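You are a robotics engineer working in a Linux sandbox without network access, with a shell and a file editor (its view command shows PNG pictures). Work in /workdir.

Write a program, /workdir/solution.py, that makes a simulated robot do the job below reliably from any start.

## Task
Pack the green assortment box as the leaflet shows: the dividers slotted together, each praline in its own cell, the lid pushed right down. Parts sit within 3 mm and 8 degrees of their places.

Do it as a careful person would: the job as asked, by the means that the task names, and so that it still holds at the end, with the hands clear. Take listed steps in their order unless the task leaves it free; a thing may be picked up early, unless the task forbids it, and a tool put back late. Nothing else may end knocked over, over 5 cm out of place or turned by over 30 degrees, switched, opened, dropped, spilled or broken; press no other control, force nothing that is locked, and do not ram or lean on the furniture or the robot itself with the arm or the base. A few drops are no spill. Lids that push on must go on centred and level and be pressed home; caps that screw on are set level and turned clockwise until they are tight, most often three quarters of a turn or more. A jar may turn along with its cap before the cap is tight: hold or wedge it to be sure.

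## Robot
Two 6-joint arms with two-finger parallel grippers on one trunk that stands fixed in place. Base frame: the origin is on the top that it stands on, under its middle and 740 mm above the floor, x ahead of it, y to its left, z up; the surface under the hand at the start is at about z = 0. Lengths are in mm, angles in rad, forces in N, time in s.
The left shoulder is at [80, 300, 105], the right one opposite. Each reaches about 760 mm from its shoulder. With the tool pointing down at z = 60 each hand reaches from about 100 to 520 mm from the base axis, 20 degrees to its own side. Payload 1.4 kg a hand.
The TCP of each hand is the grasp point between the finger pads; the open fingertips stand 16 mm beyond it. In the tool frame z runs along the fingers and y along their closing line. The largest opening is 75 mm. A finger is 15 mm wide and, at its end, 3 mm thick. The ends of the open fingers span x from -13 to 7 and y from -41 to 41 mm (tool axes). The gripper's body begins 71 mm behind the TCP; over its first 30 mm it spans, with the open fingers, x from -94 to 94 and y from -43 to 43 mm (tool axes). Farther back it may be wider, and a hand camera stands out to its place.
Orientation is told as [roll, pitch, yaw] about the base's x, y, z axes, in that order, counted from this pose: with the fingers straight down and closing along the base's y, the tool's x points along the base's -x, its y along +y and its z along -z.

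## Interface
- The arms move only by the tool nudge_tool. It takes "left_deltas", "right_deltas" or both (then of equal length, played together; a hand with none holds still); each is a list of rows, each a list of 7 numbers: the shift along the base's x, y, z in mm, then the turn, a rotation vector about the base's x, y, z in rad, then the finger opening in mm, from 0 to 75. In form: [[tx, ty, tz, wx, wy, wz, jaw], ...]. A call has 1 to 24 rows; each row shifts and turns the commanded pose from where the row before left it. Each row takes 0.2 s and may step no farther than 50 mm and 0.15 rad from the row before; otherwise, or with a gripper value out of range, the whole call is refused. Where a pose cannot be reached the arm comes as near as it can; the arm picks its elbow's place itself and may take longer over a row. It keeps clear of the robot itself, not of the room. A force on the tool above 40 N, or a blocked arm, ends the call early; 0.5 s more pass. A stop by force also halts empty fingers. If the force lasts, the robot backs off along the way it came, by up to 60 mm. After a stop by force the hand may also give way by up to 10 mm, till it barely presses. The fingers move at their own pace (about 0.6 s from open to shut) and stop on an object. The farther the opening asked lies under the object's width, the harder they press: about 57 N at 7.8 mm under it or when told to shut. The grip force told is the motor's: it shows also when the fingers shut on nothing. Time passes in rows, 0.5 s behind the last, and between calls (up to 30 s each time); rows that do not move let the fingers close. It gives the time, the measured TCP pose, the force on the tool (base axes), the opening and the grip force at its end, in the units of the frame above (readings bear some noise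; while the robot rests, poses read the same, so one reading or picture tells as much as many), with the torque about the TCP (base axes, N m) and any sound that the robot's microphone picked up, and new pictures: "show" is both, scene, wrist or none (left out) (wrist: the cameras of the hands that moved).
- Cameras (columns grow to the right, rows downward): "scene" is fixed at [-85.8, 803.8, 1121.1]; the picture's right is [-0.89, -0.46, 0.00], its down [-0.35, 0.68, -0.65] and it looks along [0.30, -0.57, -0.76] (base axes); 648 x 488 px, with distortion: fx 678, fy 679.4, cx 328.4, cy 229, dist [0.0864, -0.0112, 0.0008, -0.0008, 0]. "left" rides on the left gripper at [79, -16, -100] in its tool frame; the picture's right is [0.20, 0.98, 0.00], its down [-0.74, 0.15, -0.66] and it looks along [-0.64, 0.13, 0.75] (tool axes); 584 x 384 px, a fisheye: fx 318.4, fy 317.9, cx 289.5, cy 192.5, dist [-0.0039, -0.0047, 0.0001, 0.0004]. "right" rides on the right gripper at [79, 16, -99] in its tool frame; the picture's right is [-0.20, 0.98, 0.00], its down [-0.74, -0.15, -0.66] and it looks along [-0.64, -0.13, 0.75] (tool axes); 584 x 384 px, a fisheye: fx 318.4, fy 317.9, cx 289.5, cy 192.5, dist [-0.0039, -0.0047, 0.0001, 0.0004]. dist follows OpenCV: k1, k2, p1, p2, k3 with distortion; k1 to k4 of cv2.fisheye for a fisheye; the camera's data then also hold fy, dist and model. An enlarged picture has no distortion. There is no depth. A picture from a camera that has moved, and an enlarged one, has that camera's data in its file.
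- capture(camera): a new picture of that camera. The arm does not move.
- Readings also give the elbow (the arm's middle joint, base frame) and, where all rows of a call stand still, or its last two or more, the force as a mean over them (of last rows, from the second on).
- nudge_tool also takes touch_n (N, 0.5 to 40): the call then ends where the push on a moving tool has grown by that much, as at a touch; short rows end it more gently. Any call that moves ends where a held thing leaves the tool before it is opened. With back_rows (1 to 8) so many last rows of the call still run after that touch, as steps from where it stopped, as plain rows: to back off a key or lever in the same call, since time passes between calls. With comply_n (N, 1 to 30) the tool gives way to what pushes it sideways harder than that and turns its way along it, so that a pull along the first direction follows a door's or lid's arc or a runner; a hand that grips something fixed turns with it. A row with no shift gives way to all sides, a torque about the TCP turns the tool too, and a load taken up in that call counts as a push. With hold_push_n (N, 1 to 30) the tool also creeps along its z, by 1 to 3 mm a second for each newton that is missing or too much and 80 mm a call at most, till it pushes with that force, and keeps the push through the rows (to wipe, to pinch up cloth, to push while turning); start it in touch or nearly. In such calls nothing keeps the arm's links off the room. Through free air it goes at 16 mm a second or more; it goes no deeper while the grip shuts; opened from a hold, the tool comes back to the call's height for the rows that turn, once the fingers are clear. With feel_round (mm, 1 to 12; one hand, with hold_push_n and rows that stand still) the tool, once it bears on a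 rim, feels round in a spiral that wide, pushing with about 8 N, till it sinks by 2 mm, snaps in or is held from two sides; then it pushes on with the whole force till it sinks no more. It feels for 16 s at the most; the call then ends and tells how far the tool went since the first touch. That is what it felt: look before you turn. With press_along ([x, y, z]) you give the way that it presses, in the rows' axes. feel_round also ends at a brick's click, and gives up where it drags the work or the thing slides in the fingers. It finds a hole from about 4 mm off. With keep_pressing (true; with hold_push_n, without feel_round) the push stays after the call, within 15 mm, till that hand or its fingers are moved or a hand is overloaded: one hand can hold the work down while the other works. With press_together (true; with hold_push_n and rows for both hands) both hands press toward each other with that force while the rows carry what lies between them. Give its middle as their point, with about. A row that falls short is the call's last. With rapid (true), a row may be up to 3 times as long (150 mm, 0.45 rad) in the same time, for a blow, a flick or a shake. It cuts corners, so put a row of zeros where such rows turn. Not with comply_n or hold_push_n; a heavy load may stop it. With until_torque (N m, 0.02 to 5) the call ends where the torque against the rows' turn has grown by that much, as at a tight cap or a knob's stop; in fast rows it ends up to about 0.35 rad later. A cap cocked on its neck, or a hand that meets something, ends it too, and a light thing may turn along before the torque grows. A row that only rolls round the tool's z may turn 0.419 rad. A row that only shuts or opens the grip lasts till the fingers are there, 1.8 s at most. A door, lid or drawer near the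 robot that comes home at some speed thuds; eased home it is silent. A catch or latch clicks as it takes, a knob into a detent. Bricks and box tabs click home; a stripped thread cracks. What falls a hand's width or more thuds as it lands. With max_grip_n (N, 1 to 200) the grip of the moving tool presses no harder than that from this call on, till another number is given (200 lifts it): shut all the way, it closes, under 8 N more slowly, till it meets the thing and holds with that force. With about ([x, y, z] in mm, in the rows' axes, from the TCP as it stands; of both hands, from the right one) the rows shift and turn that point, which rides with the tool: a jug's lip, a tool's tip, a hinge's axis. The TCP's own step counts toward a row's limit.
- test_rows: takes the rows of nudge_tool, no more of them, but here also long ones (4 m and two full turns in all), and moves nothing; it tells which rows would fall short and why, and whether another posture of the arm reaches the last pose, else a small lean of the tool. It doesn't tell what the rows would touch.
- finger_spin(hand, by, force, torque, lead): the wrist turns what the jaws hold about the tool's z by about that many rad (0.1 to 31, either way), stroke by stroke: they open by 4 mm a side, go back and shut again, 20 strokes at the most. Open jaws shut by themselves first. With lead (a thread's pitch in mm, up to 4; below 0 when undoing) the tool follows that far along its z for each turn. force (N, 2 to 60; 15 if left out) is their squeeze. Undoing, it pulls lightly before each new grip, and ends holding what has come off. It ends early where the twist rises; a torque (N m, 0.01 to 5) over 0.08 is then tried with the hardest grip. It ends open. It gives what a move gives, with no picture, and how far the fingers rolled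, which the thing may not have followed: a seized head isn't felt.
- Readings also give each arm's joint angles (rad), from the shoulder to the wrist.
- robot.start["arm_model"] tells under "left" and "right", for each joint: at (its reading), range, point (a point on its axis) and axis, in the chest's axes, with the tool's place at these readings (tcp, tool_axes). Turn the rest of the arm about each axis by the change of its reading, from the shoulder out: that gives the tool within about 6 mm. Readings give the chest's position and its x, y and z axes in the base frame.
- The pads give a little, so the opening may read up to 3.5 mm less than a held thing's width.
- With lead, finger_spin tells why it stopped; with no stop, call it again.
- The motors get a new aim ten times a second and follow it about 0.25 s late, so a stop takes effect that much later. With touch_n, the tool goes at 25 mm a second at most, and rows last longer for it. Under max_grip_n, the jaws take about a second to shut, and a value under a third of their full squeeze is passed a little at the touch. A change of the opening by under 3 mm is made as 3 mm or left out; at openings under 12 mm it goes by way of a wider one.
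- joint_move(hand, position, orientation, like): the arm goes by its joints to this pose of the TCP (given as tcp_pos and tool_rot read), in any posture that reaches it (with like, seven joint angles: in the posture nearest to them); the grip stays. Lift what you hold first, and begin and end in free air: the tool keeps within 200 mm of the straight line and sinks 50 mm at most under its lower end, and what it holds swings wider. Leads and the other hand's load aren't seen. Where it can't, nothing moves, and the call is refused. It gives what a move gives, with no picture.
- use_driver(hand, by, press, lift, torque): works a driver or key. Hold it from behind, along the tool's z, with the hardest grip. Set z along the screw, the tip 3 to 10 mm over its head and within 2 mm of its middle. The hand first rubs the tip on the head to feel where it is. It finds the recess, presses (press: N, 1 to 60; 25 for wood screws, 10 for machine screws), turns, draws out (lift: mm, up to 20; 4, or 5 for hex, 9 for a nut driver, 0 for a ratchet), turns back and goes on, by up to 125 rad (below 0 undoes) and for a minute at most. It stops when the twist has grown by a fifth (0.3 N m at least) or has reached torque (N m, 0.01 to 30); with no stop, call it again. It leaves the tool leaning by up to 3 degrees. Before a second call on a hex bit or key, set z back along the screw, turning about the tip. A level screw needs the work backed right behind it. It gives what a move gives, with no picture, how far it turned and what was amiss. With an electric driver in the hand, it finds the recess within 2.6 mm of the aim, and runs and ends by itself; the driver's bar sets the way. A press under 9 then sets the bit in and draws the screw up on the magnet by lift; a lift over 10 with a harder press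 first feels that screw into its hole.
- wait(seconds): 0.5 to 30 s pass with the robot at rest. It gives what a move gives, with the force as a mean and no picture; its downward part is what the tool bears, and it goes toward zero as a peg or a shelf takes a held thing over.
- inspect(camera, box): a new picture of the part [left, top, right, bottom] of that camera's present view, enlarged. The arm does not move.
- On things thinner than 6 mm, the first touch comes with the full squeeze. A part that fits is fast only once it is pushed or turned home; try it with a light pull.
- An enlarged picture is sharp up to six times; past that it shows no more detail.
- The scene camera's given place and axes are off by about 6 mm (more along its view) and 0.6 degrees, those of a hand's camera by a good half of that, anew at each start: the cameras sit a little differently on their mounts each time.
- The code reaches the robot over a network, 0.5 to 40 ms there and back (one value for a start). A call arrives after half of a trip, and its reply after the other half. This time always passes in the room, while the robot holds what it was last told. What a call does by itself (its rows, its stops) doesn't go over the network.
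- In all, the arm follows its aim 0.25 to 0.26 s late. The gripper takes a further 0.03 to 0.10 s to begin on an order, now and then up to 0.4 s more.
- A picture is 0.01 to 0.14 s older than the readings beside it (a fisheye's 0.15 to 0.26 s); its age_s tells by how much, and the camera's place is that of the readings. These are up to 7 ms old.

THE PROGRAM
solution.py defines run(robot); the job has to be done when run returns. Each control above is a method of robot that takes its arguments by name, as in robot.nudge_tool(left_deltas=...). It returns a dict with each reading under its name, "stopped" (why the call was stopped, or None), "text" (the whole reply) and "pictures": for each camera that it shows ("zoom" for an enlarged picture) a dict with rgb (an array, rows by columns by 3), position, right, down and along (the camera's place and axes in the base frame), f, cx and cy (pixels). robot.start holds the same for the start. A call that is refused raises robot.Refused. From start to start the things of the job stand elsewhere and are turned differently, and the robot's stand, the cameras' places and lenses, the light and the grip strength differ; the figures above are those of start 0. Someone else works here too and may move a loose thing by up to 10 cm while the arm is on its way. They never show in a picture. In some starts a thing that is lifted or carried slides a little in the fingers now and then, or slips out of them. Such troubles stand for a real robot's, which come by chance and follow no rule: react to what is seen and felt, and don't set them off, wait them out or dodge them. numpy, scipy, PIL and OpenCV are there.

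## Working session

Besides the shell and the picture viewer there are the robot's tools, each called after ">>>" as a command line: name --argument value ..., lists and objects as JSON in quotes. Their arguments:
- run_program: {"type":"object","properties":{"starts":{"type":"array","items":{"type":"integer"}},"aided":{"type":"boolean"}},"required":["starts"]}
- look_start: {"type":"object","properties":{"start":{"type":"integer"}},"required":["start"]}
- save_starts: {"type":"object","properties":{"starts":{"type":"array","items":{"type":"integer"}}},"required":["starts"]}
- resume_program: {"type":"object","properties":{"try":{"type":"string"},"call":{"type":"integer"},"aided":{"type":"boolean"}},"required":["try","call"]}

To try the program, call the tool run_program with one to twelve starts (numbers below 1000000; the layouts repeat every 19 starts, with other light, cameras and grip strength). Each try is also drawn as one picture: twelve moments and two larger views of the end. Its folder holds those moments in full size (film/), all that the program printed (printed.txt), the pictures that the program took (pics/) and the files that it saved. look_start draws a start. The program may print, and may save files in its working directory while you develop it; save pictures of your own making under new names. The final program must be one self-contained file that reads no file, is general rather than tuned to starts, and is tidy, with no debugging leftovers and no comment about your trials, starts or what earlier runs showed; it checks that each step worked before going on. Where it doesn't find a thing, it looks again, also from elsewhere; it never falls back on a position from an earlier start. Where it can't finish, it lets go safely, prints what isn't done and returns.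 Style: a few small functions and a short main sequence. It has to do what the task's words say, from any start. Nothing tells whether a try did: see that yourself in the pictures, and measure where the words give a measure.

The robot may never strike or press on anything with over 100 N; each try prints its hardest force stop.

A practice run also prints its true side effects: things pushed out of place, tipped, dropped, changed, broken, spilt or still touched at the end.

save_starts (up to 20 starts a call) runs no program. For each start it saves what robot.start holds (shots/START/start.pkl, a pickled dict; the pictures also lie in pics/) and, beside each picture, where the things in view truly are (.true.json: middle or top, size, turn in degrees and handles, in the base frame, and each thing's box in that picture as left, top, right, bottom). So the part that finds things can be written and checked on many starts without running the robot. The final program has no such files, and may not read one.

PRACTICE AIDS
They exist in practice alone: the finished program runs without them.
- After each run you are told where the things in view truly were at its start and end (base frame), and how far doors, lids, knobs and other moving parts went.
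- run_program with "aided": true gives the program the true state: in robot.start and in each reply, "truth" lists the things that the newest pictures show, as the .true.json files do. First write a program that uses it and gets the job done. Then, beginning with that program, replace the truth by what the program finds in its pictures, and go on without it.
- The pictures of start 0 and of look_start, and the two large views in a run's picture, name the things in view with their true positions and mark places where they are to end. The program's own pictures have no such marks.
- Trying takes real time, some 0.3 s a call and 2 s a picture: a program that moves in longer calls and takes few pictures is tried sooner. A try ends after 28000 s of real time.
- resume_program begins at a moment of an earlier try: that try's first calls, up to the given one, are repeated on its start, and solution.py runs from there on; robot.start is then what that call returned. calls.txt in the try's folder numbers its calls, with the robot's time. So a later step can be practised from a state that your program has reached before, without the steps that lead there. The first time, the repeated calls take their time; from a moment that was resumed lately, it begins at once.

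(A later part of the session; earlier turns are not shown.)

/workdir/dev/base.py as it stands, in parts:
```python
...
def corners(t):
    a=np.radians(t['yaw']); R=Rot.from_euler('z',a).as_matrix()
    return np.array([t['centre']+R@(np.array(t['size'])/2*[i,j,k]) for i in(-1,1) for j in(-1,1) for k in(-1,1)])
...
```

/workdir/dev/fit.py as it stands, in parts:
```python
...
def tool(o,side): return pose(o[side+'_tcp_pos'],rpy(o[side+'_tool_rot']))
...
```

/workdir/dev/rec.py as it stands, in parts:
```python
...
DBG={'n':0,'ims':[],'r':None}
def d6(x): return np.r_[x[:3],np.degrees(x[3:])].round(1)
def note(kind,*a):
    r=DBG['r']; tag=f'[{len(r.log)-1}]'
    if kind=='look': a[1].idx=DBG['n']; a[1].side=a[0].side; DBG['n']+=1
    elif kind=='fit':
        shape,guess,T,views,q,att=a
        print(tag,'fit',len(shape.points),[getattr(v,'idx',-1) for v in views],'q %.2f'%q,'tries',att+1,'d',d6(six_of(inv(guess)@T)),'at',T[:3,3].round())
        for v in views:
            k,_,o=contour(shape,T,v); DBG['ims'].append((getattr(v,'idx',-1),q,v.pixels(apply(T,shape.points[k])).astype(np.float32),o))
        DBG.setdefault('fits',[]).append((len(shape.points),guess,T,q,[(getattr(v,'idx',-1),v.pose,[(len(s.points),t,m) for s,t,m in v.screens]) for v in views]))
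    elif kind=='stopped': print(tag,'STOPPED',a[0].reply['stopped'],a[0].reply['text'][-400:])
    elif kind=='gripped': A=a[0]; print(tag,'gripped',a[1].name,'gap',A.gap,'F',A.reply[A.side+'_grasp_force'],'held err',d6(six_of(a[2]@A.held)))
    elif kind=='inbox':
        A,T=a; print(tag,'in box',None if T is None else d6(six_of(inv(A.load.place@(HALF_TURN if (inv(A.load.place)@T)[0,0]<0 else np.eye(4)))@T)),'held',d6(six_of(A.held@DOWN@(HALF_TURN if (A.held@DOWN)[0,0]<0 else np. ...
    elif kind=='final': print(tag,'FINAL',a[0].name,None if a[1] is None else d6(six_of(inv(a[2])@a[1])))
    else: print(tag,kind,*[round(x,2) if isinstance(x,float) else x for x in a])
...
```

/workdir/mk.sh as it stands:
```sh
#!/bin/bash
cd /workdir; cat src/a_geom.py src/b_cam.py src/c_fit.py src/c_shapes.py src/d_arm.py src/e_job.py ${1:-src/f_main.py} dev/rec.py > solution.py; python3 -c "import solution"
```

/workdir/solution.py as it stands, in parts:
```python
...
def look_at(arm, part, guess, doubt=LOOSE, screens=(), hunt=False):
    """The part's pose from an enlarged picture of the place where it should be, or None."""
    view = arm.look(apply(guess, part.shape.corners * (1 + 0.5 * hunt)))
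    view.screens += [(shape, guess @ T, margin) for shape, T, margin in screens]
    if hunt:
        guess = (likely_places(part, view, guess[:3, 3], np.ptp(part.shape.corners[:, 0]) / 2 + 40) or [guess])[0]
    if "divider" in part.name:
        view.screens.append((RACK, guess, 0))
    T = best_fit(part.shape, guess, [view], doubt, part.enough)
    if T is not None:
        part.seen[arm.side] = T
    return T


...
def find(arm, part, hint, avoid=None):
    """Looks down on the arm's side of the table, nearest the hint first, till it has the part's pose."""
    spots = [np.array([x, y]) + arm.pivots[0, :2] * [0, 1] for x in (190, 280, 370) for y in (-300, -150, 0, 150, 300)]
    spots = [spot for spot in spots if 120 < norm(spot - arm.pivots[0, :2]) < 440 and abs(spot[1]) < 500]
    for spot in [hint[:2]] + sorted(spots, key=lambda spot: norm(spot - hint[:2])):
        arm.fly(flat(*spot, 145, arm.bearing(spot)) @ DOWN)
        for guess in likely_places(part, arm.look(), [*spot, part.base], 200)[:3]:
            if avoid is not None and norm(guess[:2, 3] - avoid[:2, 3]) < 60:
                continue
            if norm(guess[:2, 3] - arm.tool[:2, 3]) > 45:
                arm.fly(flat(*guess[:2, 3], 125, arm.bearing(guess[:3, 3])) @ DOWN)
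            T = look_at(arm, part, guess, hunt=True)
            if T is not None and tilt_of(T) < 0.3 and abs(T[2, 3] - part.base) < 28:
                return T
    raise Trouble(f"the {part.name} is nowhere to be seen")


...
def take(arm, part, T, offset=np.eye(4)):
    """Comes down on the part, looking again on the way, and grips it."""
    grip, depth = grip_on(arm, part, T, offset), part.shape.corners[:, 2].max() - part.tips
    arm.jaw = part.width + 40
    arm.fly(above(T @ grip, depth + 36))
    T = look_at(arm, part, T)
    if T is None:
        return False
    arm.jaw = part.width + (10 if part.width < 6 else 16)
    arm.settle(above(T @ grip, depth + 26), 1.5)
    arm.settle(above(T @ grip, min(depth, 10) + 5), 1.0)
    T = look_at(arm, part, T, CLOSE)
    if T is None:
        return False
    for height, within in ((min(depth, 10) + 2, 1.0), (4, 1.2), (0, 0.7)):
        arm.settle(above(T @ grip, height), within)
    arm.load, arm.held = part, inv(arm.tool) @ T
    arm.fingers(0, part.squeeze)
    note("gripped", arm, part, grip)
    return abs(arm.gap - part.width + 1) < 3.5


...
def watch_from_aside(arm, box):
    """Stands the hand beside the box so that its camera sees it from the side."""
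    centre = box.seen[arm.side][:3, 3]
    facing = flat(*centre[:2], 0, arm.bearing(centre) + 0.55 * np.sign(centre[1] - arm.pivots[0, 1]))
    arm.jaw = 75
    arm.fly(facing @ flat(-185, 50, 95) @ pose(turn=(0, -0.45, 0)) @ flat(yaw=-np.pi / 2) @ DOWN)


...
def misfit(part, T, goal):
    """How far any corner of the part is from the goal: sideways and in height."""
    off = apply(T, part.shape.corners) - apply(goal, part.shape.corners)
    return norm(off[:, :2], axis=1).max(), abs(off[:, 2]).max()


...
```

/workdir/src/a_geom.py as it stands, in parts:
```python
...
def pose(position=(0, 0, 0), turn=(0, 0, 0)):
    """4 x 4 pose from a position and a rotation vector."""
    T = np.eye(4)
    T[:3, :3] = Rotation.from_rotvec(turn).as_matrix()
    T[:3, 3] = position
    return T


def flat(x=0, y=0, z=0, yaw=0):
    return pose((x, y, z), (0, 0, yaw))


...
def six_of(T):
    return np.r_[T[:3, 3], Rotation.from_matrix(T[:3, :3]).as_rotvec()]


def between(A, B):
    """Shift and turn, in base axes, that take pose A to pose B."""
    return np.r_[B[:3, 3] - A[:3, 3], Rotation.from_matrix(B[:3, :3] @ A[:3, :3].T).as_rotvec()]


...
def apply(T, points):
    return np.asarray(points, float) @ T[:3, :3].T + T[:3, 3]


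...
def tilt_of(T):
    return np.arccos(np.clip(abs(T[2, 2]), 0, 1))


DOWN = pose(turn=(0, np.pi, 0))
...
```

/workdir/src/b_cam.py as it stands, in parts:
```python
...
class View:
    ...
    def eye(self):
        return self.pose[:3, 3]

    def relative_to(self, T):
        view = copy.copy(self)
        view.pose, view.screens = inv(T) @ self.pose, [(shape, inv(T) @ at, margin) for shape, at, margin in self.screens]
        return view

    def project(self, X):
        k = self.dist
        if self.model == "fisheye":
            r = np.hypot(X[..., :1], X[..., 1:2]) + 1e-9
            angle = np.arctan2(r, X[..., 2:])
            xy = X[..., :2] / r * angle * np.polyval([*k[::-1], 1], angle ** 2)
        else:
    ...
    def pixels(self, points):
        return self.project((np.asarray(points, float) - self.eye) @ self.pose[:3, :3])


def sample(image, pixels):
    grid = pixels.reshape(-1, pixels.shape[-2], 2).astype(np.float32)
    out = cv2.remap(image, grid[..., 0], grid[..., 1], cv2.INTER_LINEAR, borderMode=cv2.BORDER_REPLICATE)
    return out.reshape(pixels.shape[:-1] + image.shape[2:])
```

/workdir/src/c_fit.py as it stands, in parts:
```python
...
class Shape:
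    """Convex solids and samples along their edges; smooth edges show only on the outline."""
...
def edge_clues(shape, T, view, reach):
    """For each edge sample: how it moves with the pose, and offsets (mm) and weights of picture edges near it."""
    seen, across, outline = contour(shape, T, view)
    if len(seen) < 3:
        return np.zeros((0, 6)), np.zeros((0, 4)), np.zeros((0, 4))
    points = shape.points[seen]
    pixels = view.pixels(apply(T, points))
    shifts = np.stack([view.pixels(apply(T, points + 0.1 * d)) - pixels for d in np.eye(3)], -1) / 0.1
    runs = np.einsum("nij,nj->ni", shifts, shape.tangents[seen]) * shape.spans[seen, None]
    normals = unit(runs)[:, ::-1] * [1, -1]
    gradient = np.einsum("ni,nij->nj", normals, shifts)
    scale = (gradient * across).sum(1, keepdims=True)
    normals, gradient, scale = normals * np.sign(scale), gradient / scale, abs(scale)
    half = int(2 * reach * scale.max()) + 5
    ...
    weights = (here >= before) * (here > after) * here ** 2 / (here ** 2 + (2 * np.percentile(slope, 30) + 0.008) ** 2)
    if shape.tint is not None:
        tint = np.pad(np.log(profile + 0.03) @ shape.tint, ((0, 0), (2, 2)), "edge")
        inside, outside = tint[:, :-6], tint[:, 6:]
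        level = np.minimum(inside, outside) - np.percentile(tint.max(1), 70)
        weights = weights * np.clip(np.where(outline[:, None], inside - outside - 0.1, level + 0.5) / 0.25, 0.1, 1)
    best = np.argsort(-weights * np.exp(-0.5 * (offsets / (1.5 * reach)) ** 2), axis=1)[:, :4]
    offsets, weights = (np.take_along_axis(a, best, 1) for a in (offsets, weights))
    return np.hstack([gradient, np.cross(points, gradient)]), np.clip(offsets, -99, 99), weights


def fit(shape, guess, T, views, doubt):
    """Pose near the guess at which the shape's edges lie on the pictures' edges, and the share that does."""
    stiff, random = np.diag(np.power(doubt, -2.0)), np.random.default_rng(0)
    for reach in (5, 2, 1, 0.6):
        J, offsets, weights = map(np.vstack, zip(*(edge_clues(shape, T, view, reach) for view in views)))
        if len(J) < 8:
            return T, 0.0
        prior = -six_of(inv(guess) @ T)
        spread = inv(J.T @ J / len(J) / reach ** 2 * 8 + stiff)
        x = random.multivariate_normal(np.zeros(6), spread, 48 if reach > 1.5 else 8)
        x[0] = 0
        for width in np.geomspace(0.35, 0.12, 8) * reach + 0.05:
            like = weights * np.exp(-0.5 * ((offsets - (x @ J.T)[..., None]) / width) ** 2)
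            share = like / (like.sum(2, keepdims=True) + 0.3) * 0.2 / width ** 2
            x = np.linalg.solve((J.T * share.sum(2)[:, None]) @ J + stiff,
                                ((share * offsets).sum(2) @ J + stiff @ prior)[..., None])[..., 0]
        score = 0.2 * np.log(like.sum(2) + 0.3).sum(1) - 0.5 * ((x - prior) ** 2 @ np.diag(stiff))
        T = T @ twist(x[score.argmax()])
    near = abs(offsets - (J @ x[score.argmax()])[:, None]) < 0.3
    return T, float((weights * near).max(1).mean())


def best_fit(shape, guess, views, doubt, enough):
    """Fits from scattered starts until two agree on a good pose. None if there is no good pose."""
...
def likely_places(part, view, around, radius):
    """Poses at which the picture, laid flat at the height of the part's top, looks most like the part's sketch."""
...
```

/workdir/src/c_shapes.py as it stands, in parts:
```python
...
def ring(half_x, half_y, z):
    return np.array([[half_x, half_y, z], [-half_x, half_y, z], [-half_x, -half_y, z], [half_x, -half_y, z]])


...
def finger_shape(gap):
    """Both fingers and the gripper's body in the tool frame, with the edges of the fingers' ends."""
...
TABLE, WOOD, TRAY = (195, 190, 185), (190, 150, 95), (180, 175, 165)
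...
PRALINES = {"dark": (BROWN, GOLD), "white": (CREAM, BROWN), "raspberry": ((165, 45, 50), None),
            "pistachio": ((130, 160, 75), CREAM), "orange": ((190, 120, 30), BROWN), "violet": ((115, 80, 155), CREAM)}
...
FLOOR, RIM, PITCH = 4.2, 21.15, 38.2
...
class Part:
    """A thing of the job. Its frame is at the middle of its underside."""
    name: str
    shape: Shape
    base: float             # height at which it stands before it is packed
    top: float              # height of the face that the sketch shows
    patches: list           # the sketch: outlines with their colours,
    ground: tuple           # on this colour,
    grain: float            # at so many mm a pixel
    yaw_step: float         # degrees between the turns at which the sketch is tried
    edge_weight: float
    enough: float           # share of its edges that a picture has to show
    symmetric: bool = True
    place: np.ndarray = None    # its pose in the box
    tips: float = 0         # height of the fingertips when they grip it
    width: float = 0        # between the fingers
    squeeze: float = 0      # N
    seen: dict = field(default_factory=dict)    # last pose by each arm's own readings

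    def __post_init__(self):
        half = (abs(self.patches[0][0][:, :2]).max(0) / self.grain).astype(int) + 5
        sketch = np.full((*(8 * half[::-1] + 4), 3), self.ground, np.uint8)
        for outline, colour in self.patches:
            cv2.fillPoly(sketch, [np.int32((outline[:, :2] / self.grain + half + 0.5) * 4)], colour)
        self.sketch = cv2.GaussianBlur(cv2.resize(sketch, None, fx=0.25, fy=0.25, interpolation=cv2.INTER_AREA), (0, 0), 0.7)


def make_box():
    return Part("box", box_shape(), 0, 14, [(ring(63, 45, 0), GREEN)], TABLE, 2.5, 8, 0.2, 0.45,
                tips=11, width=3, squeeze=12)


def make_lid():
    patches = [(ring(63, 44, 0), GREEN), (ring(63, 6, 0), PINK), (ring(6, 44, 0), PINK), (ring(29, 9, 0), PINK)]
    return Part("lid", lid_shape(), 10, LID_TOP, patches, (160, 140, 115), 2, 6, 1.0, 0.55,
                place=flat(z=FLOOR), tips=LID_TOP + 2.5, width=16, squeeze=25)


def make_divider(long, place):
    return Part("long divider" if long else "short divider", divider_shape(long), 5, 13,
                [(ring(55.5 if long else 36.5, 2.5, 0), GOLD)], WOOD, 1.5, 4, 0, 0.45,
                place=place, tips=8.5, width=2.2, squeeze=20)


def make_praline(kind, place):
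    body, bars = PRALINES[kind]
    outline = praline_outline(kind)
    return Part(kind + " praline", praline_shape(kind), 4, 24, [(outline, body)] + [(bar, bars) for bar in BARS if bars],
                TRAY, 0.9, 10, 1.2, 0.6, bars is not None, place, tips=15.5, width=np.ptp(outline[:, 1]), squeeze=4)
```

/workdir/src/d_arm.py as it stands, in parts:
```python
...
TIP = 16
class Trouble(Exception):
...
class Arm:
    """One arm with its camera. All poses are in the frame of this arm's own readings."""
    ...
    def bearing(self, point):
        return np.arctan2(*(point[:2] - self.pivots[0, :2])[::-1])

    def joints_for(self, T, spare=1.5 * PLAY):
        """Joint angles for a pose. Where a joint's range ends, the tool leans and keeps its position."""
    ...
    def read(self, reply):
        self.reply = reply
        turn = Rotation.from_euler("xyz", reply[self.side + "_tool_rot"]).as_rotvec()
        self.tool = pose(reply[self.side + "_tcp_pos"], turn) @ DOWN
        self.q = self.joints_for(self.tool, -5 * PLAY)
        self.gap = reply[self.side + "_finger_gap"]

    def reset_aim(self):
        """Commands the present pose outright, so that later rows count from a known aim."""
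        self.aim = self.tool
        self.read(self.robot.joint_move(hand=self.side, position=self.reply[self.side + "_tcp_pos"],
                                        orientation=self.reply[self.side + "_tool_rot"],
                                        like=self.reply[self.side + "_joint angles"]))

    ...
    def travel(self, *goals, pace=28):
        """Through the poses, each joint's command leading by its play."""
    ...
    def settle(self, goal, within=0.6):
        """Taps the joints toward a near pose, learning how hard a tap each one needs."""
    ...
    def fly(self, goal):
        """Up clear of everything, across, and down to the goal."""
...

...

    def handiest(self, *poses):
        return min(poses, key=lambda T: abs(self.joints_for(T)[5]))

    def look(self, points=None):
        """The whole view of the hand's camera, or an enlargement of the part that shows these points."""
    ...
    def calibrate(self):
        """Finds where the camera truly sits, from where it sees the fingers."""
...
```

```bash
cd /workdir && python3 - <<'E'
import re
p='src/c_fit.py'; s=open(p).read()
s=s.replace('''        return np.zeros((0, 6)), np.zeros((0, 4)), np.zeros((0, 4))
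''','''        return np.zeros((0, 6)), np.zeros((0, 4)), np.zeros((0, 4)), np.zeros((0, 1), bool)
''')
s=s.replace('''np.clip(offsets, -99, 99), weights

''','''np.clip(offsets, -99, 99), weights, outline[:, None]

''')
s=s.replace('J, offsets, weights = map(np.vstack','J, offsets, weights, outline = map(np.vstack')
s=s.replace('''    near = abs(offsets - (J @ x[score.argmax()])[:, None]) < 0.3
    return T, float((weights * near).max(1).mean())
''','''    match = (weights * (abs(offsets - (J @ x[score.argmax()])[:, None]) < 0.3)).max(1)
    note("parts", match.mean(), match[outline[:, 0]].sum() / (outline.sum() + 1))
    return T, (match.mean() + match[outline[:, 0]].sum() / (outline.sum() + 1)) / 2
''')
open(p,'w').write(s)
p='src/b_cam.py'; s=open(p).read()
s=s.replace('''    def relative_to(self, T):
        view = copy.copy(self)
        view.pose, view.screens = inv(T) @ self.pose, [(shape, inv(T) @ at, margin) for shape, at, margin in self.screens]
        return view
''','''    def relative_to(self, T):
        view = copy.copy(self)
        view.pose, view.screens = inv(T) @ self.pose, [(shape, inv(T) @ at, margin) for shape, at, margin in self.screens]
        return view

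    def behind(self, screens):
        """The same view, with more that blocks it: shapes with their poses and margins."""
        view = copy.copy(self)
        view.screens = self.screens + screens
        return view
''')
open(p,'w').write(s)
p='src/c_shapes.py'; s=open(p).read()
s=s.replace('''    tips: float = 0         # height of the fingertips when they grip it
''','''    tips: float = 0         # height of the fingertips when they grip it
    grips: tuple = ((0, 0),)    # where the fingers may take it
''')
s=s.replace('''                tips=11, width=3, squeeze=12)''','''                tips=11, grips=((0, 38.6), (0, -38.6)), width=3, squeeze=12)''')
s=s.replace('''place=place, tips=8.5, width=2.2, squeeze=20)''','''place=place, tips=8.5, grips=((0, 0),) if long else ((18, 0), (-18, 0)), width=2.2, squeeze=20)''')
open(p,'w').write(s)
p='dev/rec.py'; s=open(p).read()
s=s.replace("    elif kind=='fit':","    elif kind=='parts': DBG.setdefault('parts',{})[round((a[0]+a[1])/2,6)]=a\n    elif kind=='fit':")
s=s.replace("'q %.2f'%q,","'q %.2f'%q,'(%.2f %.2f)'%DBG.get('parts',{}).get(round(q,6),(0,0)),")
s=s.replace("        A,T=a; print(tag,'in box',None if T is None else d6(six_of(inv(A.load.place@(HALF_TURN if (inv(A.load.place)@T)[0,0]<0 else np.eye(4)))@T)),'held'","        A,P,T=a; print(tag,'in box' if A.load else 'FINAL '+P.name,None if T is None else d6(six_of(inv(P.place@(HALF_TURN if (inv(P.place)@T)[0,0]<0 else np.eye(4)))@T)),'held'")
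open(p,'w').write(s)
E
cat > src/e_job.py <<'E'


# ---------------------------------------------------------------- finding things

LOOSE = np.array([7, 7, 7, .06, .06, .08])
CLOSE = np.array([3, 3, 3, .025, .025, .03])
HALF_TURN = flat(yaw=np.pi)
RACK = Shape([np.vstack([ring(90, 40, -5), ring(90, 40, 3.5)])])
FARTHEST = 380      # the hand keeps this side of the leaflet while it searches


def above(T, height):
    return flat(z=height) @ T


def flavour(view, T):
    """The kind of praline whose colour the top of the one at T has."""
    top = sample(view.soft, view.pixels(apply(T, np.vstack([ring(r, 0.7 * r, 24) for r in (3, 6.5, 7.5, 8.5)]))))
    colour = np.log((np.median(top, axis=0) + 0.03) / (np.percentile(view.soft, 70, axis=(0, 1)) + 0.03))
    off = {kind: colour - np.log((np.array(body) + 8) / np.add(TRAY, 8)) for kind, (body, _) in PRALINES.items()}
    note("colour", colour, {kind: round(norm(off[kind] - 0.7 * off[kind].mean()), 2) for kind in off})
    return min(off, key=lambda kind: norm(off[kind] - 0.7 * off[kind].mean()))


def look_at(arm, part, guess, doubt=LOOSE, hunt=False):
    """The part's pose from an enlarged picture of the place where it should be, or None."""
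    view = arm.look(apply(guess, part.shape.corners * (1 + 0.5 * hunt)))
    if hunt:
        guess = (likely_places(part, view, guess[:3, 3], np.ptp(part.shape.corners[:, 0]) / 2 + 40) or [guess])[0]
    screens = [(RACK, guess, 0)] if "divider" in part.name else [(p.shape, guess @ p.place, 0.5) for p in part.contents]
    T = best_fit(part.shape, guess, [view.behind(screens)], doubt, part.enough)
    if T is None or "praline" in part.name and flavour(view, T) not in part.name:
        return None
    part.seen[arm.side] = T
    return T


def hover(arm, spot, height):
    spot = np.r_[min(spot[0], FARTHEST), spot[1]]
    arm.fly(flat(*spot, height, arm.bearing(spot)) @ DOWN)


def find(arm, part, hint, avoid=None):
    """Looks down on the arm's side of the table, nearest the hint first, till it has the part's pose."""
    spots = [np.array([x, y + arm.pivots[0, 1]]) for x in (190, 270, 350) for y in (-300, -150, 0, 150, 300)]
    spots = [spot for spot in spots if 120 < arm.reach(spot) < 440 and abs(spot[1]) < 500]
    for spot in [hint[:2]] + sorted(spots, key=lambda spot: norm(spot - hint[:2])):
        hover(arm, spot, 145)
        for guess in likely_places(part, arm.look(), [*spot, part.base], 200)[:3]:
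            if avoid is not None and norm(guess[:2, 3] - avoid[:2, 3]) < 60 or guess[0, 3] > FARTHEST + 90:
                continue
            if norm(guess[:2, 3] - arm.tool[:2, 3]) > 45:
                hover(arm, guess[:2, 3], 120)
            T = look_at(arm, part, guess, hunt=True)
            if T is not None and tilt_of(T) < 0.3 and abs(T[2, 3] - part.base) < 28:
                return T
    raise Trouble(f"the {part.name} is nowhere to be seen")


# ---------------------------------------------------------------- picking up

def grip_on(arm, part, T):
    """The tool's pose in the part's frame: at the nearest grip, whichever way round suits the wrist."""
    grip = min((flat(*at, part.tips + TIP) for at in part.grips), key=lambda grip: arm.reach((T @ grip)[:2, 3]))
    return min(grip @ DOWN, grip @ HALF_TURN @ DOWN, key=lambda grip: arm.wrist(T @ grip))


def take(arm, part, T):
    """Comes down on the part, looking again on the way, and grips it."""
    grip, depth = grip_on(arm, part, T), part.shape.corners[:, 2].max() - part.tips
    arm.jaw = part.width + 40
    arm.fly(above(T @ grip, depth + 36))
    T = look_at(arm, part, T)
    if T is None:
        return False
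    arm.jaw = part.width + (10 if part.width < 6 else 16)
    arm.settle(above(T @ grip, depth + 16), 2)
    arm.settle(above(T @ grip, min(depth, 10) + 5), 1.2)
    T = look_at(arm, part, T, CLOSE)
    if T is None:
        return False
    for height, within in ((min(depth, 10) + 2, 1.2), (4, 1.5), (0, 0.7)):
        arm.settle(above(T @ grip, height), within)
    arm.load, arm.held = part, inv(arm.tool) @ T
    arm.fingers(0, part.squeeze)
    note("gripped", arm, part, grip)
    if not arm.holds():
        let_go(arm)
    return arm.holds()


def lift(arm, height):
    arm.travel(above(arm.tool, 8), pace=4)
    arm.travel(above(arm.tool, height - 8), pace=15)


def let_go(arm):
    wider = 4 if "praline" in arm.load.name else 9
    arm.fingers(arm.load.width + wider)
    arm.load = None
    lift(arm, 30)


def park(arm):
    arm.fly(flat(270, arm.pivots[0, 1] * 0.9, 135) @ DOWN)


# ---------------------------------------------------------------- the box

def draw_near(arm, box):
    """Pinches a wall of the box and draws it to where both arms reach it."""
    if take(arm, box, box.seen[arm.side]):
        centre = (arm.tool @ arm.held)[:2, 3]
        goal = flat(*(np.clip(centre, [205, -45], [205, 45]) - centre)) @ arm.tool
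        arm.travel(above(arm.tool, 4), above(goal, 4), pace=12)
        arm.settle(goal, 1.5)
        box.seen[arm.side] = arm.tool @ arm.held
        let_go(arm)


def locate_box(arms, box):
    """Has each arm find the box, after drawing it nearer if one of them can't work at it."""
    hint = np.array([260, 0])
    for arm in arms:
        park(arm)
    for _ in range(3):
        for arm in arms:
            hint = find(arm, box, hint)[:2, 3]
            park(arm)
        free = [arm for arm in arms if arm.load is None]
        if max(arm.reach(hint) for arm in arms) < 392:
            return
        arm = min(free, key=lambda arm: arm.reach(hint))
        draw_near(arm, box)
        hint = box.seen[arm.side][:2, 3]
        park(arm)


def watch(arm, box):
    """Stands the hand beside the box so that its camera sees it from the side."""
    centre = box.seen[arm.side][:2, 3]
    way = -np.sign(arm.pivots[0, 1])
    arm.jaw = 75
    arm.fly(flat(*centre, 0, arm.bearing(centre) + 0.6 * way) @ flat(-200, 50 * way, 115)
            @ pose(turn=(0, -0.5, 0)) @ flat(yaw=-way * np.pi / 2) @ DOWN)


def gauge(arm, helper, box, part, T):
    """Pose of the part in the box's frame, near T, from both hands' cameras; None if they don't show it.

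    Each camera is placed by the larger of the two things, then the smaller is fitted to both pictures."""
    poses = {box: np.eye(4), part: T, **{other: other.place for other in box.contents}}
    large, small = (part, box) if part.name == "lid" else (box, part)
    fingers = inv(box.seen[arm.side]) @ arm.tool

    def all_but(thing):
        return [(other.shape, at, 0.7) for other, at in poses.items() if other is not thing]

    views = {}
    for hand in arm, helper:
        B = box.seen[hand.side]
        view = hand.look(apply(B, np.vstack([box.shape.corners, apply(T, part.shape.corners)]))).relative_to(B)
        view.screens += [(finger_shape(arm.gap), fingers, 2)] * (hand is helper)
        found = best_fit(large.shape, poses[large], [view.behind(all_but(large))], LOOSE, large.enough)
        if found is None:
            note("inbox", arm, part, None)
            return None
        views[hand] = view.relative_to(found @ inv(poses[large]))
        if hand is arm and arm.load is small:
            poses[small], fingers = inv(found) @ T, inv(found) @ fingers
    found = best_fit(small.shape, poses[small], [view.behind(all_but(small)) for view in views.values()],
                     CLOSE if small is part else LOOSE, 0.8 * small.enough)
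    if found is None:
        note("inbox", arm, part, None)
        return None
    poses[small] = found
    for hand, view in views.items():
        box.seen[hand.side] = hand.lens.pose @ inv(view.pose) @ poses[box]
    T = inv(poses[box]) @ poses[part]
    if arm.load:
        arm.held = inv(arm.tool) @ box.seen[arm.side] @ T
    note("inbox", arm, part, T)
    return T


def misfit(part, T, goal):
    """How far any corner of the part is from the goal: sideways and in height."""
    off = apply(T, part.shape.corners) - apply(goal, part.shape.corners)
    return norm(off[:, :2], axis=1).max(), abs(off[:, 2]).max()


def put_in(arm, helper, box):
    part = arm.load

    def tool_for(height):
        return box.seen[arm.side] @ above(part.place, height) @ inv(arm.held)

    def measure():
        T = gauge(arm, helper, box, part, inv(box.seen[arm.side]) @ arm.tool @ arm.held)
        if T is None:
            raise Trouble("lost")
        return T

    if arm.wrist(tool_for(0)) > np.pi / 2:
        if part.symmetric:
            part.place = part.place @ HALF_TURN
        else:
            box.seen = {side: B @ HALF_TURN for side, B in box.seen.items()}
    arm.fly(tool_for(40))
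    within = 1.5 if "praline" in part.name else 0.9
    for _ in range(7):
        T = measure()
        side, up = misfit(part, T, above(part.place, 20))
        if side < within and up < 2:
            break
        if side > 4:
            arm.settle(tool_for(max(T[2, 3] - FLOOR - 8, 28)), 2)
        arm.settle(tool_for(20), within / 2)
    for height in (16, 12, 8, 4, 1):
        arm.settle(tool_for(height), 0.6 if height == 16 else 1.2)
        high = between(tool_for(height), arm.tool)[2]
        note("down", height, high)
        if height == 8 or high > 2.5:
            measure()
        if high > 2.5:
            break
    if part.name == "lid":
        arm.press(28)
    elif "divider" in part.name:
        arm.travel(tool_for(-3), pace=3)
    measure()
    let_go(arm)
    arm.jaw = 75
    arm.travel(above(arm.tool, 25))
    gauge(arm, helper, box, part, part.place)
E
cat > src/f_main.py <<'E'


def steps(left, right):
    """The leaflet's order: who packs what."""
    yield left, make_divider(True, flat(z=FLOOR))
    for x in (-PITCH / 2, PITCH / 2):
        yield left, make_divider(False, flat(x, 0, FLOOR, np.pi / 2))
    for kind, column, row in (("raspberry", 1, 1), ("white", 0, 1), ("dark", -1, 1),
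                              ("pistachio", -1, -1), ("orange", 0, -1), ("violet", 1, -1)):
        yield right, make_praline(kind, flat(column * PITCH, row * PITCH / 2, FLOOR))
    yield left, make_lid()


def run(robot):
    left, right = Arm(robot, "left"), Arm(robot, "right")
    left.calibrate()
    right.calibrate()
    box = make_box()
    locate_box([right, left], box)
    hints = {left: np.array([260, 270]), right: np.array([280, -250])}
    working = None
    for arm, part in steps(left, right):
        note("STEP", part.name)
        helper = right if arm is left else left
        if arm is not working:
            park(arm), park(helper)
            watch(helper, box)
        working = arm
        for _ in range(4):
            T = find(arm, part, hints[arm], box.seen[arm.side])
            hints[arm] = T[:2, 3]
            if take(arm, part, T):
                break
        else:
            raise Trouble("take")
        lift(arm, 40)
        put_in(arm, helper, box)
        box.contents.append(part)
    park(left)
    park(right)
E
python3 - <<'E'
p='/workdir/src/d_arm.py'; s=open(p).read()
s=s.replace('''    def handiest(self, *poses):
        return min(poses, key=lambda T: abs(self.joints_for(T)[5]))
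''','''    def holds(self):
        return self.load is not None and max(self.load.width - 4.5, 0.7) < self.gap < self.load.width + 3

    def press(self, force):
        rows = [[0, 0, 0, 0, 0, 0, float(self.jaw)]] * 15
        self.read(self.robot.nudge_tool(**{self.side + "_deltas": rows}, hold_push_n=force, press_along=[0, 0, -1]))
        note("pressed", self.reply["text"], self.tool[:3, 3], self.aim[:3, 3])
        self.reset_aim()
        note("reset", self.tool[:3, 3], self.reply[self.side + "_contact_force"])

    def wrist(self, T):
        return abs(self.joints_for(T)[5])

    def reach(self, spot):
        return norm(spot - self.pivots[0, :2])
''')
open(p,'w').write(s)
p='/workdir/src/c_shapes.py'; s=open(p).read()
s=s.replace('''    seen: dict =''','''    contents: list = field(default_factory=list)
    seen: dict =''')
s=s.replace("bars is not None, place, tips=15.5","bars is not None, place, tips=15.5")
open(p,'w').write(s)
E
./mk.sh
```

```text
(no output)
```

>>> run_program --starts '[3,2]' --aided true

```text
start 3: the program ran to its end; ended at 317 s after 324 calls; force stops 0; side effects: wj short0 is still touched; picture: runs/015_start3/film.png
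truly, at the start (base frame, mm): assortment box middle [278.0, -2.0, 11.0], turned -70.0 degrees; long divider middle [283.0, 239.0, 14.0], turned -73.0 degrees; short divider middle [206.0, 217.0, 14.0], turned -73.0 degrees; short divider middle [245.0, 228.0, 14.0], turned -73.0 degrees; dark praline middle [333.0, -239.0, 16.0], turned -68.0 degrees; white praline middle [273.0, -173.0, 16.0], turned -136.0 degrees; raspberry praline middle [327.0, -299.0, 16.0], turned -51.0 degrees; pistachio praline middle [261.0, -293.0, 16.0], turned -102.0 degrees; orange praline middle [339.0, -180.0, 16.0], turned -85.0 degrees; violet praline middle [268.0, -233.0, 16.0], turned -119.0 degrees; assortment box lid middle [342.0, 257.0, 35.0], turned -73.0 degrees; praline tray middle [300.0, -236.0, 4.0], turned -96.0 degrees; divider rack middle [278.0, 238.0, 5.0], turned -73.0 degrees; leaflet middle [524.0, -21.0, 133.0], turned -90.0 degrees; roof rack middle [141.0, -270.0, -182.0], turned -90.0 degrees
truly, at the end (base frame, mm): assortment box middle [275.0, 0.0, 10.0], turned -70.0 degrees; long divider middle [276.0, -1.0, 12.0], turned -70.0 degrees; short divider middle [269.0, 17.0, 21.0], turned 21.0 degrees; short divider middle [282.0, -18.0, 13.0], turned 20.0 degrees; dark praline middle [333.0, -239.0, 16.0], turned -68.0 degrees; white praline middle [273.0, -173.0, 16.0], turned -136.0 degrees; raspberry praline middle [327.0, -299.0, 16.0], turned -51.0 degrees; pistachio praline middle [261.0, -293.0, 16.0], turned -102.0 degrees; orange praline middle [339.0, -180.0, 16.0], turned -85.0 degrees; violet praline middle [268.0, -233.0, 16.0], turned -119.0 degrees; assortment box lid middle [341.0, 257.0, 35.0], turned -73.0 degrees; praline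 tray middle [300.0, -236.0, 4.0], turned -96.0 degrees; divider rack middle [278.0, 238.0, 5.0], turned -74.0 degrees; leaflet middle [524.0, -21.0, 133.0], turned -90.0 degrees; roof rack middle [141.0, -270.0, -182.0], turned -90.0 degrees; large cake tier middle [141.0, 0.0, -316.0], turned -90.0 degrees
 0.9, -0.9] gap 1.5
[271] fit 692 [50] q 0.82 (0.68 0.96) tries 2 d [ 0.2 -1.4  0.2  0.  -0.   0. ] at [ 0. -1.  0.]
[272] fit 692 [51] q 0.81 (0.67 0.94) tries 2 d [-0.1  0.1 -0.   0.   0.  -0. ] at [-0.  0. -0.]
[272] fit 152 [50, 51] q 0.70 (0.66 0.74) tries 2 d [ 0.1  0.1  0.   0.1 -0.1 -0.1] at [19.  2. 24.]
[272] in box [ 1.9  0.5 19.5  0.1 -0.2 -0.2] held [-16.6   0.1  22.8   0.3   0.3  -0.2] F [0.1, -1.3, 1.0] gap 1.5
[276] fit 692 [52] q 0.82 (0.67 0.96) tries 2 d [ 0.1 -0.6 -0.   0.  -0.   0.1] at [ 0. -1. -0.]
[277] fit 692 [53] q 0.82 (0.68 0.95) tries 2 d [ 0. -0. -0. -0. -0.  0.] at [ 0. -0. -0.]
[277] fit 152 [52, 53] q 0.69 (0.65 0.73) tries 2 d [ 0.1  0.   0.   0.  -0.  -0. ] at [19.  1. 24.]
[277] in box [ 0.9  0.2 19.9  0.  -0.1 -0.1] held [-16.6   0.   22.8   0.3   0.4  -0.1] F [-0.7, 1.4, -0.1] gap 1.5
[282] fit 692 [54] q 0.82 (0.68 0.96) tries 2 d [-0.1  0.7  0.2 -0.1  0.1 -0. ] at [-0.  1.  0.]
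[283] fit 692 [55] q 0.80 (0.66 0.94) tries 2 d [ 0.  -0.  -0.1 -0.  -0.  -0. ] at [ 0. -0. -0.]
[283] fit 152 [54, 55] q 0.69 (0.64 0.74) tries 2 d [-0.  -0.   0.  -0.1 -0.   0. ] at [19. -0. 24.]
[283] in box [-0.3 -0.2 19.8 -0.1 -0.   0.1] held [-16.6   0.1  22.8   0.3   0.4  -0.1] F [0.4, 0.2, 0.6] gap 1.5
[286] down 16 0.72
[296] down 12 2.01
[299] down 8 0.31
[300] fit 692 [56] q 0.83 (0.71 0.96) tries 2 d [ 0.1  0.4 -0.1  0.1 -0.   0.4] at [ 0.  0. -0.]
[301] fit 692 [57] q 0.81 (0.68 0.94) tries 2 d [ 0.1  1.3 -0.1  0.   0.   0.4] at [ 0.  1. -0.]
[301] fit 152 [56, 57] q 0.39 (0.38 0.40) tries 2 d [-0.   0.1 -1.3 -0.7  0.5 -0.2] at [18. -1. 11.]
[301] in box [-0.8  0.8  7.1 -0.3  0.5 -0.6] held [-16.6  -0.1  24.1  -0.4  -0.1   0.1] F [0.4, -1.4, 2.0] gap 1.5
[311] down 4 1.11
[321] down 1 2.41
[323] fit 692 [58] q 0.85 (0.73 0.96) tries 2 d [-0.5  0.3 -0.3 -0.   0.  -0.1] at [-1.  0. -0.]
[324] fit 692 [59] q 0.79 (0.64 0.93) tries 2 d [-0.3 -0.1 -0.1  0.   0.  -0. ] at [-0. -0. -0.]
[324] fit 152 [58, 59] q 0.32 (0.32 0.33) tries 10 d [-0.4 -0.1 -0.1 -0.5  1.2  0.1] at [18. -0.  7.]
[324] in box None held [-16.6  -0.1  24.1  -0.4  -0.1   0.1] F [1.9, -1.8, 5.1] gap 1.5
Traceback (most recent call last):
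  File "solution.py", line 905, in run
    try: _run(r)
         ~~~~^^^
  File "solution.py", line 866, in run
    put_in(arm, helper, box)
    ~~~~~~^^^^^^^^^^^^^^^^^^
  File "solution.py", line 825, in put_in
    measure()
    ~~~~~~~^^
  File "solution.py", line 795, in measure
    raise Trouble("lost")
<run_path>.Trouble: lost

start 2: the program ran to its end; ended at 509 s after 470 calls; force stops 0; side effects: none; picture: runs/015_start2/film.png
truly, at the start (base frame, mm): assortment box middle [243.0, -128.0, 11.0], turned -69.0 degrees; long divider middle [261.0, 175.0, 14.0], turned -94.0 degrees; short divider middle [181.0, 180.0, 14.0], turned -94.0 degrees; short divider middle [221.0, 177.0, 14.0], turned -94.0 degrees; dark praline middle [289.0, -335.0, 16.0], turned -61.0 degrees; white praline middle [222.0, -276.0, 16.0], turned -129.0 degrees; raspberry praline middle [290.0, -395.0, 16.0], turned -44.0 degrees; pistachio praline middle [224.0, -396.0, 16.0], turned -95.0 degrees; orange praline middle [288.0, -275.0, 16.0], turned -78.0 degrees; violet praline middle [224.0, -336.0, 16.0], turned -112.0 degrees; assortment box lid middle [340.0, 111.0, 33.0], turned -103.0 degrees; praline tray middle [256.0, -335.0, 4.0], turned -89.0 degrees; leaflet middle [522.0, -119.0, 133.0], turned -86.0 degrees; divider rack middle [256.0, 175.0, 5.0], turned -94.0 degrees
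truly, at the end (base frame, mm): assortment box middle [206.0, -48.0, 11.0], turned -68.0 degrees; long divider middle [206.0, -47.0, 13.0], turned -68.0 degrees; short divider middle [199.0, -29.0, 13.0], turned 22.0 degrees; short divider middle [213.0, -65.0, 13.0], turned 22.0 degrees; dark praline middle [254.0, -374.0, 16.0], turned -55.0 degrees; white praline middle [222.0, -276.0, 16.0], turned -129.0 degrees; raspberry praline middle [290.0, -395.0, 16.0], turned -44.0 degrees; pistachio praline middle [224.0, -396.0, 16.0], turned -95.0 degrees; orange praline middle [288.0, -275.0, 16.0], turned -78.0 degrees; violet praline middle [224.0, -336.0, 16.0], turned -112.0 degrees; assortment box lid middle [339.0, 111.0, 33.0], turned -103.0 degrees; divider rack middle [255.0, 175.0, 5.0], turned -94.0 degrees; leaflet middle [522.0, -119.0, 133.0], turned -86.0 degrees; praline tray middle [256.0, -335.0, 4.0], turned -89.0 degrees
'white': np.float64(1.01), 'raspberry': np.float64(0.05), 'pistachio': np.float64(0.97), 'orange': np.float64(0.89), 'violet': np.float64(1.0)}
[343] fit 276 [72] q 0.92 (0.94 0.90) tries 2 d [ 0.6 -0.2  0.4  0.4 -0.1 -0.3] at [ 289. -391.    6.]
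[343] colour [-0.16 -1.37 -1.25] {'dark': np.float64(0.71), 'white': np.float64(1.11), 'raspberry': np.float64(0.09), 'pistachio': np.float64(1.06), 'orange': np.float64(0.93), 'violet': np.float64(1.07)}
[366] fit 276 [73] q 0.92 (0.94 0.89) tries 2 d [ 0.1 -0.3  1.9 -0.5  0.   0.4] at [ 289. -391.    8.]
[366] colour [-0.17 -1.71 -1.42] {'dark': np.float64(0.91), 'white': np.float64(1.34), 'raspberry': np.float64(0.31), 'pistachio': np.float64(1.3), 'orange': np.float64(1.11), 'violet': np.float64(1.25)}
[400] gripped raspberry praline gap 17.0 F 0.0 held err [  1.1  -4.7 -19.8   1.   -1.   -0.9]
[406] fit 276 [75] q 0.92 (0.94 0.89) tries 2 d [-1.3 -0.3  1.7  0.5  1.  -2.4] at [ 288. -391.    6.]
[406] colour [-0.13 -1.3  -1.19] {'dark': np.float64(0.69), 'white': np.float64(1.07), 'raspberry': np.float64(0.05), 'pistachio': np.float64(1.02), 'orange': np.float64(0.91), 'violet': np.float64(1.04)}
[408] fit 276 [76] q 0.92 (0.94 0.90) tries 2 d [ 0.9  0.2  0.4  0.3 -0.2 -0.1] at [ 289. -391.    6.]
[408] colour [-0.15 -1.46 -1.31] {'dark': np.float64(0.77), 'white': np.float64(1.18), 'raspberry': np.float64(0.15), 'pistachio': np.float64(1.13), 'orange': np.float64(0.96), 'violet': np.float64(1.13)}
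[431] fit 276 [77] q 0.92 (0.94 0.90) tries 2 d [-1.8 -1.1  0.7 -0.4  0.4  0.3] at [ 287. -391.    7.]
[431] colour [-0.14 -1.63 -1.38] {'dark': np.float64(0.88), 'white': np.float64(1.3), 'raspberry': np.float64(0.28), 'pistachio': np.float64(1.27), 'orange': np.float64(1.07), 'violet': np.float64(1.23)}
[465] gripped raspberry praline gap 18.9 F 0.0 held err [ 1.7 -3.6 -6.7  1.  -0.6 -0.7]
[469] fit 692 [78] q 0.75 (0.58 0.92) tries 3 d [-2.8 -6.1 -0.1 -0.7  1.3  0.7] at [-3. -6. -0.]
[470] fit 692 [79] q 0.43 (0.39 0.48) tries 10 d [10.5  2.5  4.8 -0.2  1.   0.1] at [10.  2.  5.]
[470] in box None held [-1.7 -3.6 38.2 -1.  -0.6  0.7] F [0.6, 0.1, 0.3] gap 0.0
Traceback (most recent call last):
  File "solution.py", line 905, in run
    try: _run(r)
         ~~~~^^^
  File "solution.py", line 866, in run
    put_in(arm, helper, box)
    ~~~~~~^^^^^^^^^^^^^^^^^^
  File "solution.py", line 806, in put_in
    T = measure()
  File "solution.py", line 795, in measure
    raise Trouble("lost")
<run_path>.Trouble: lost
```

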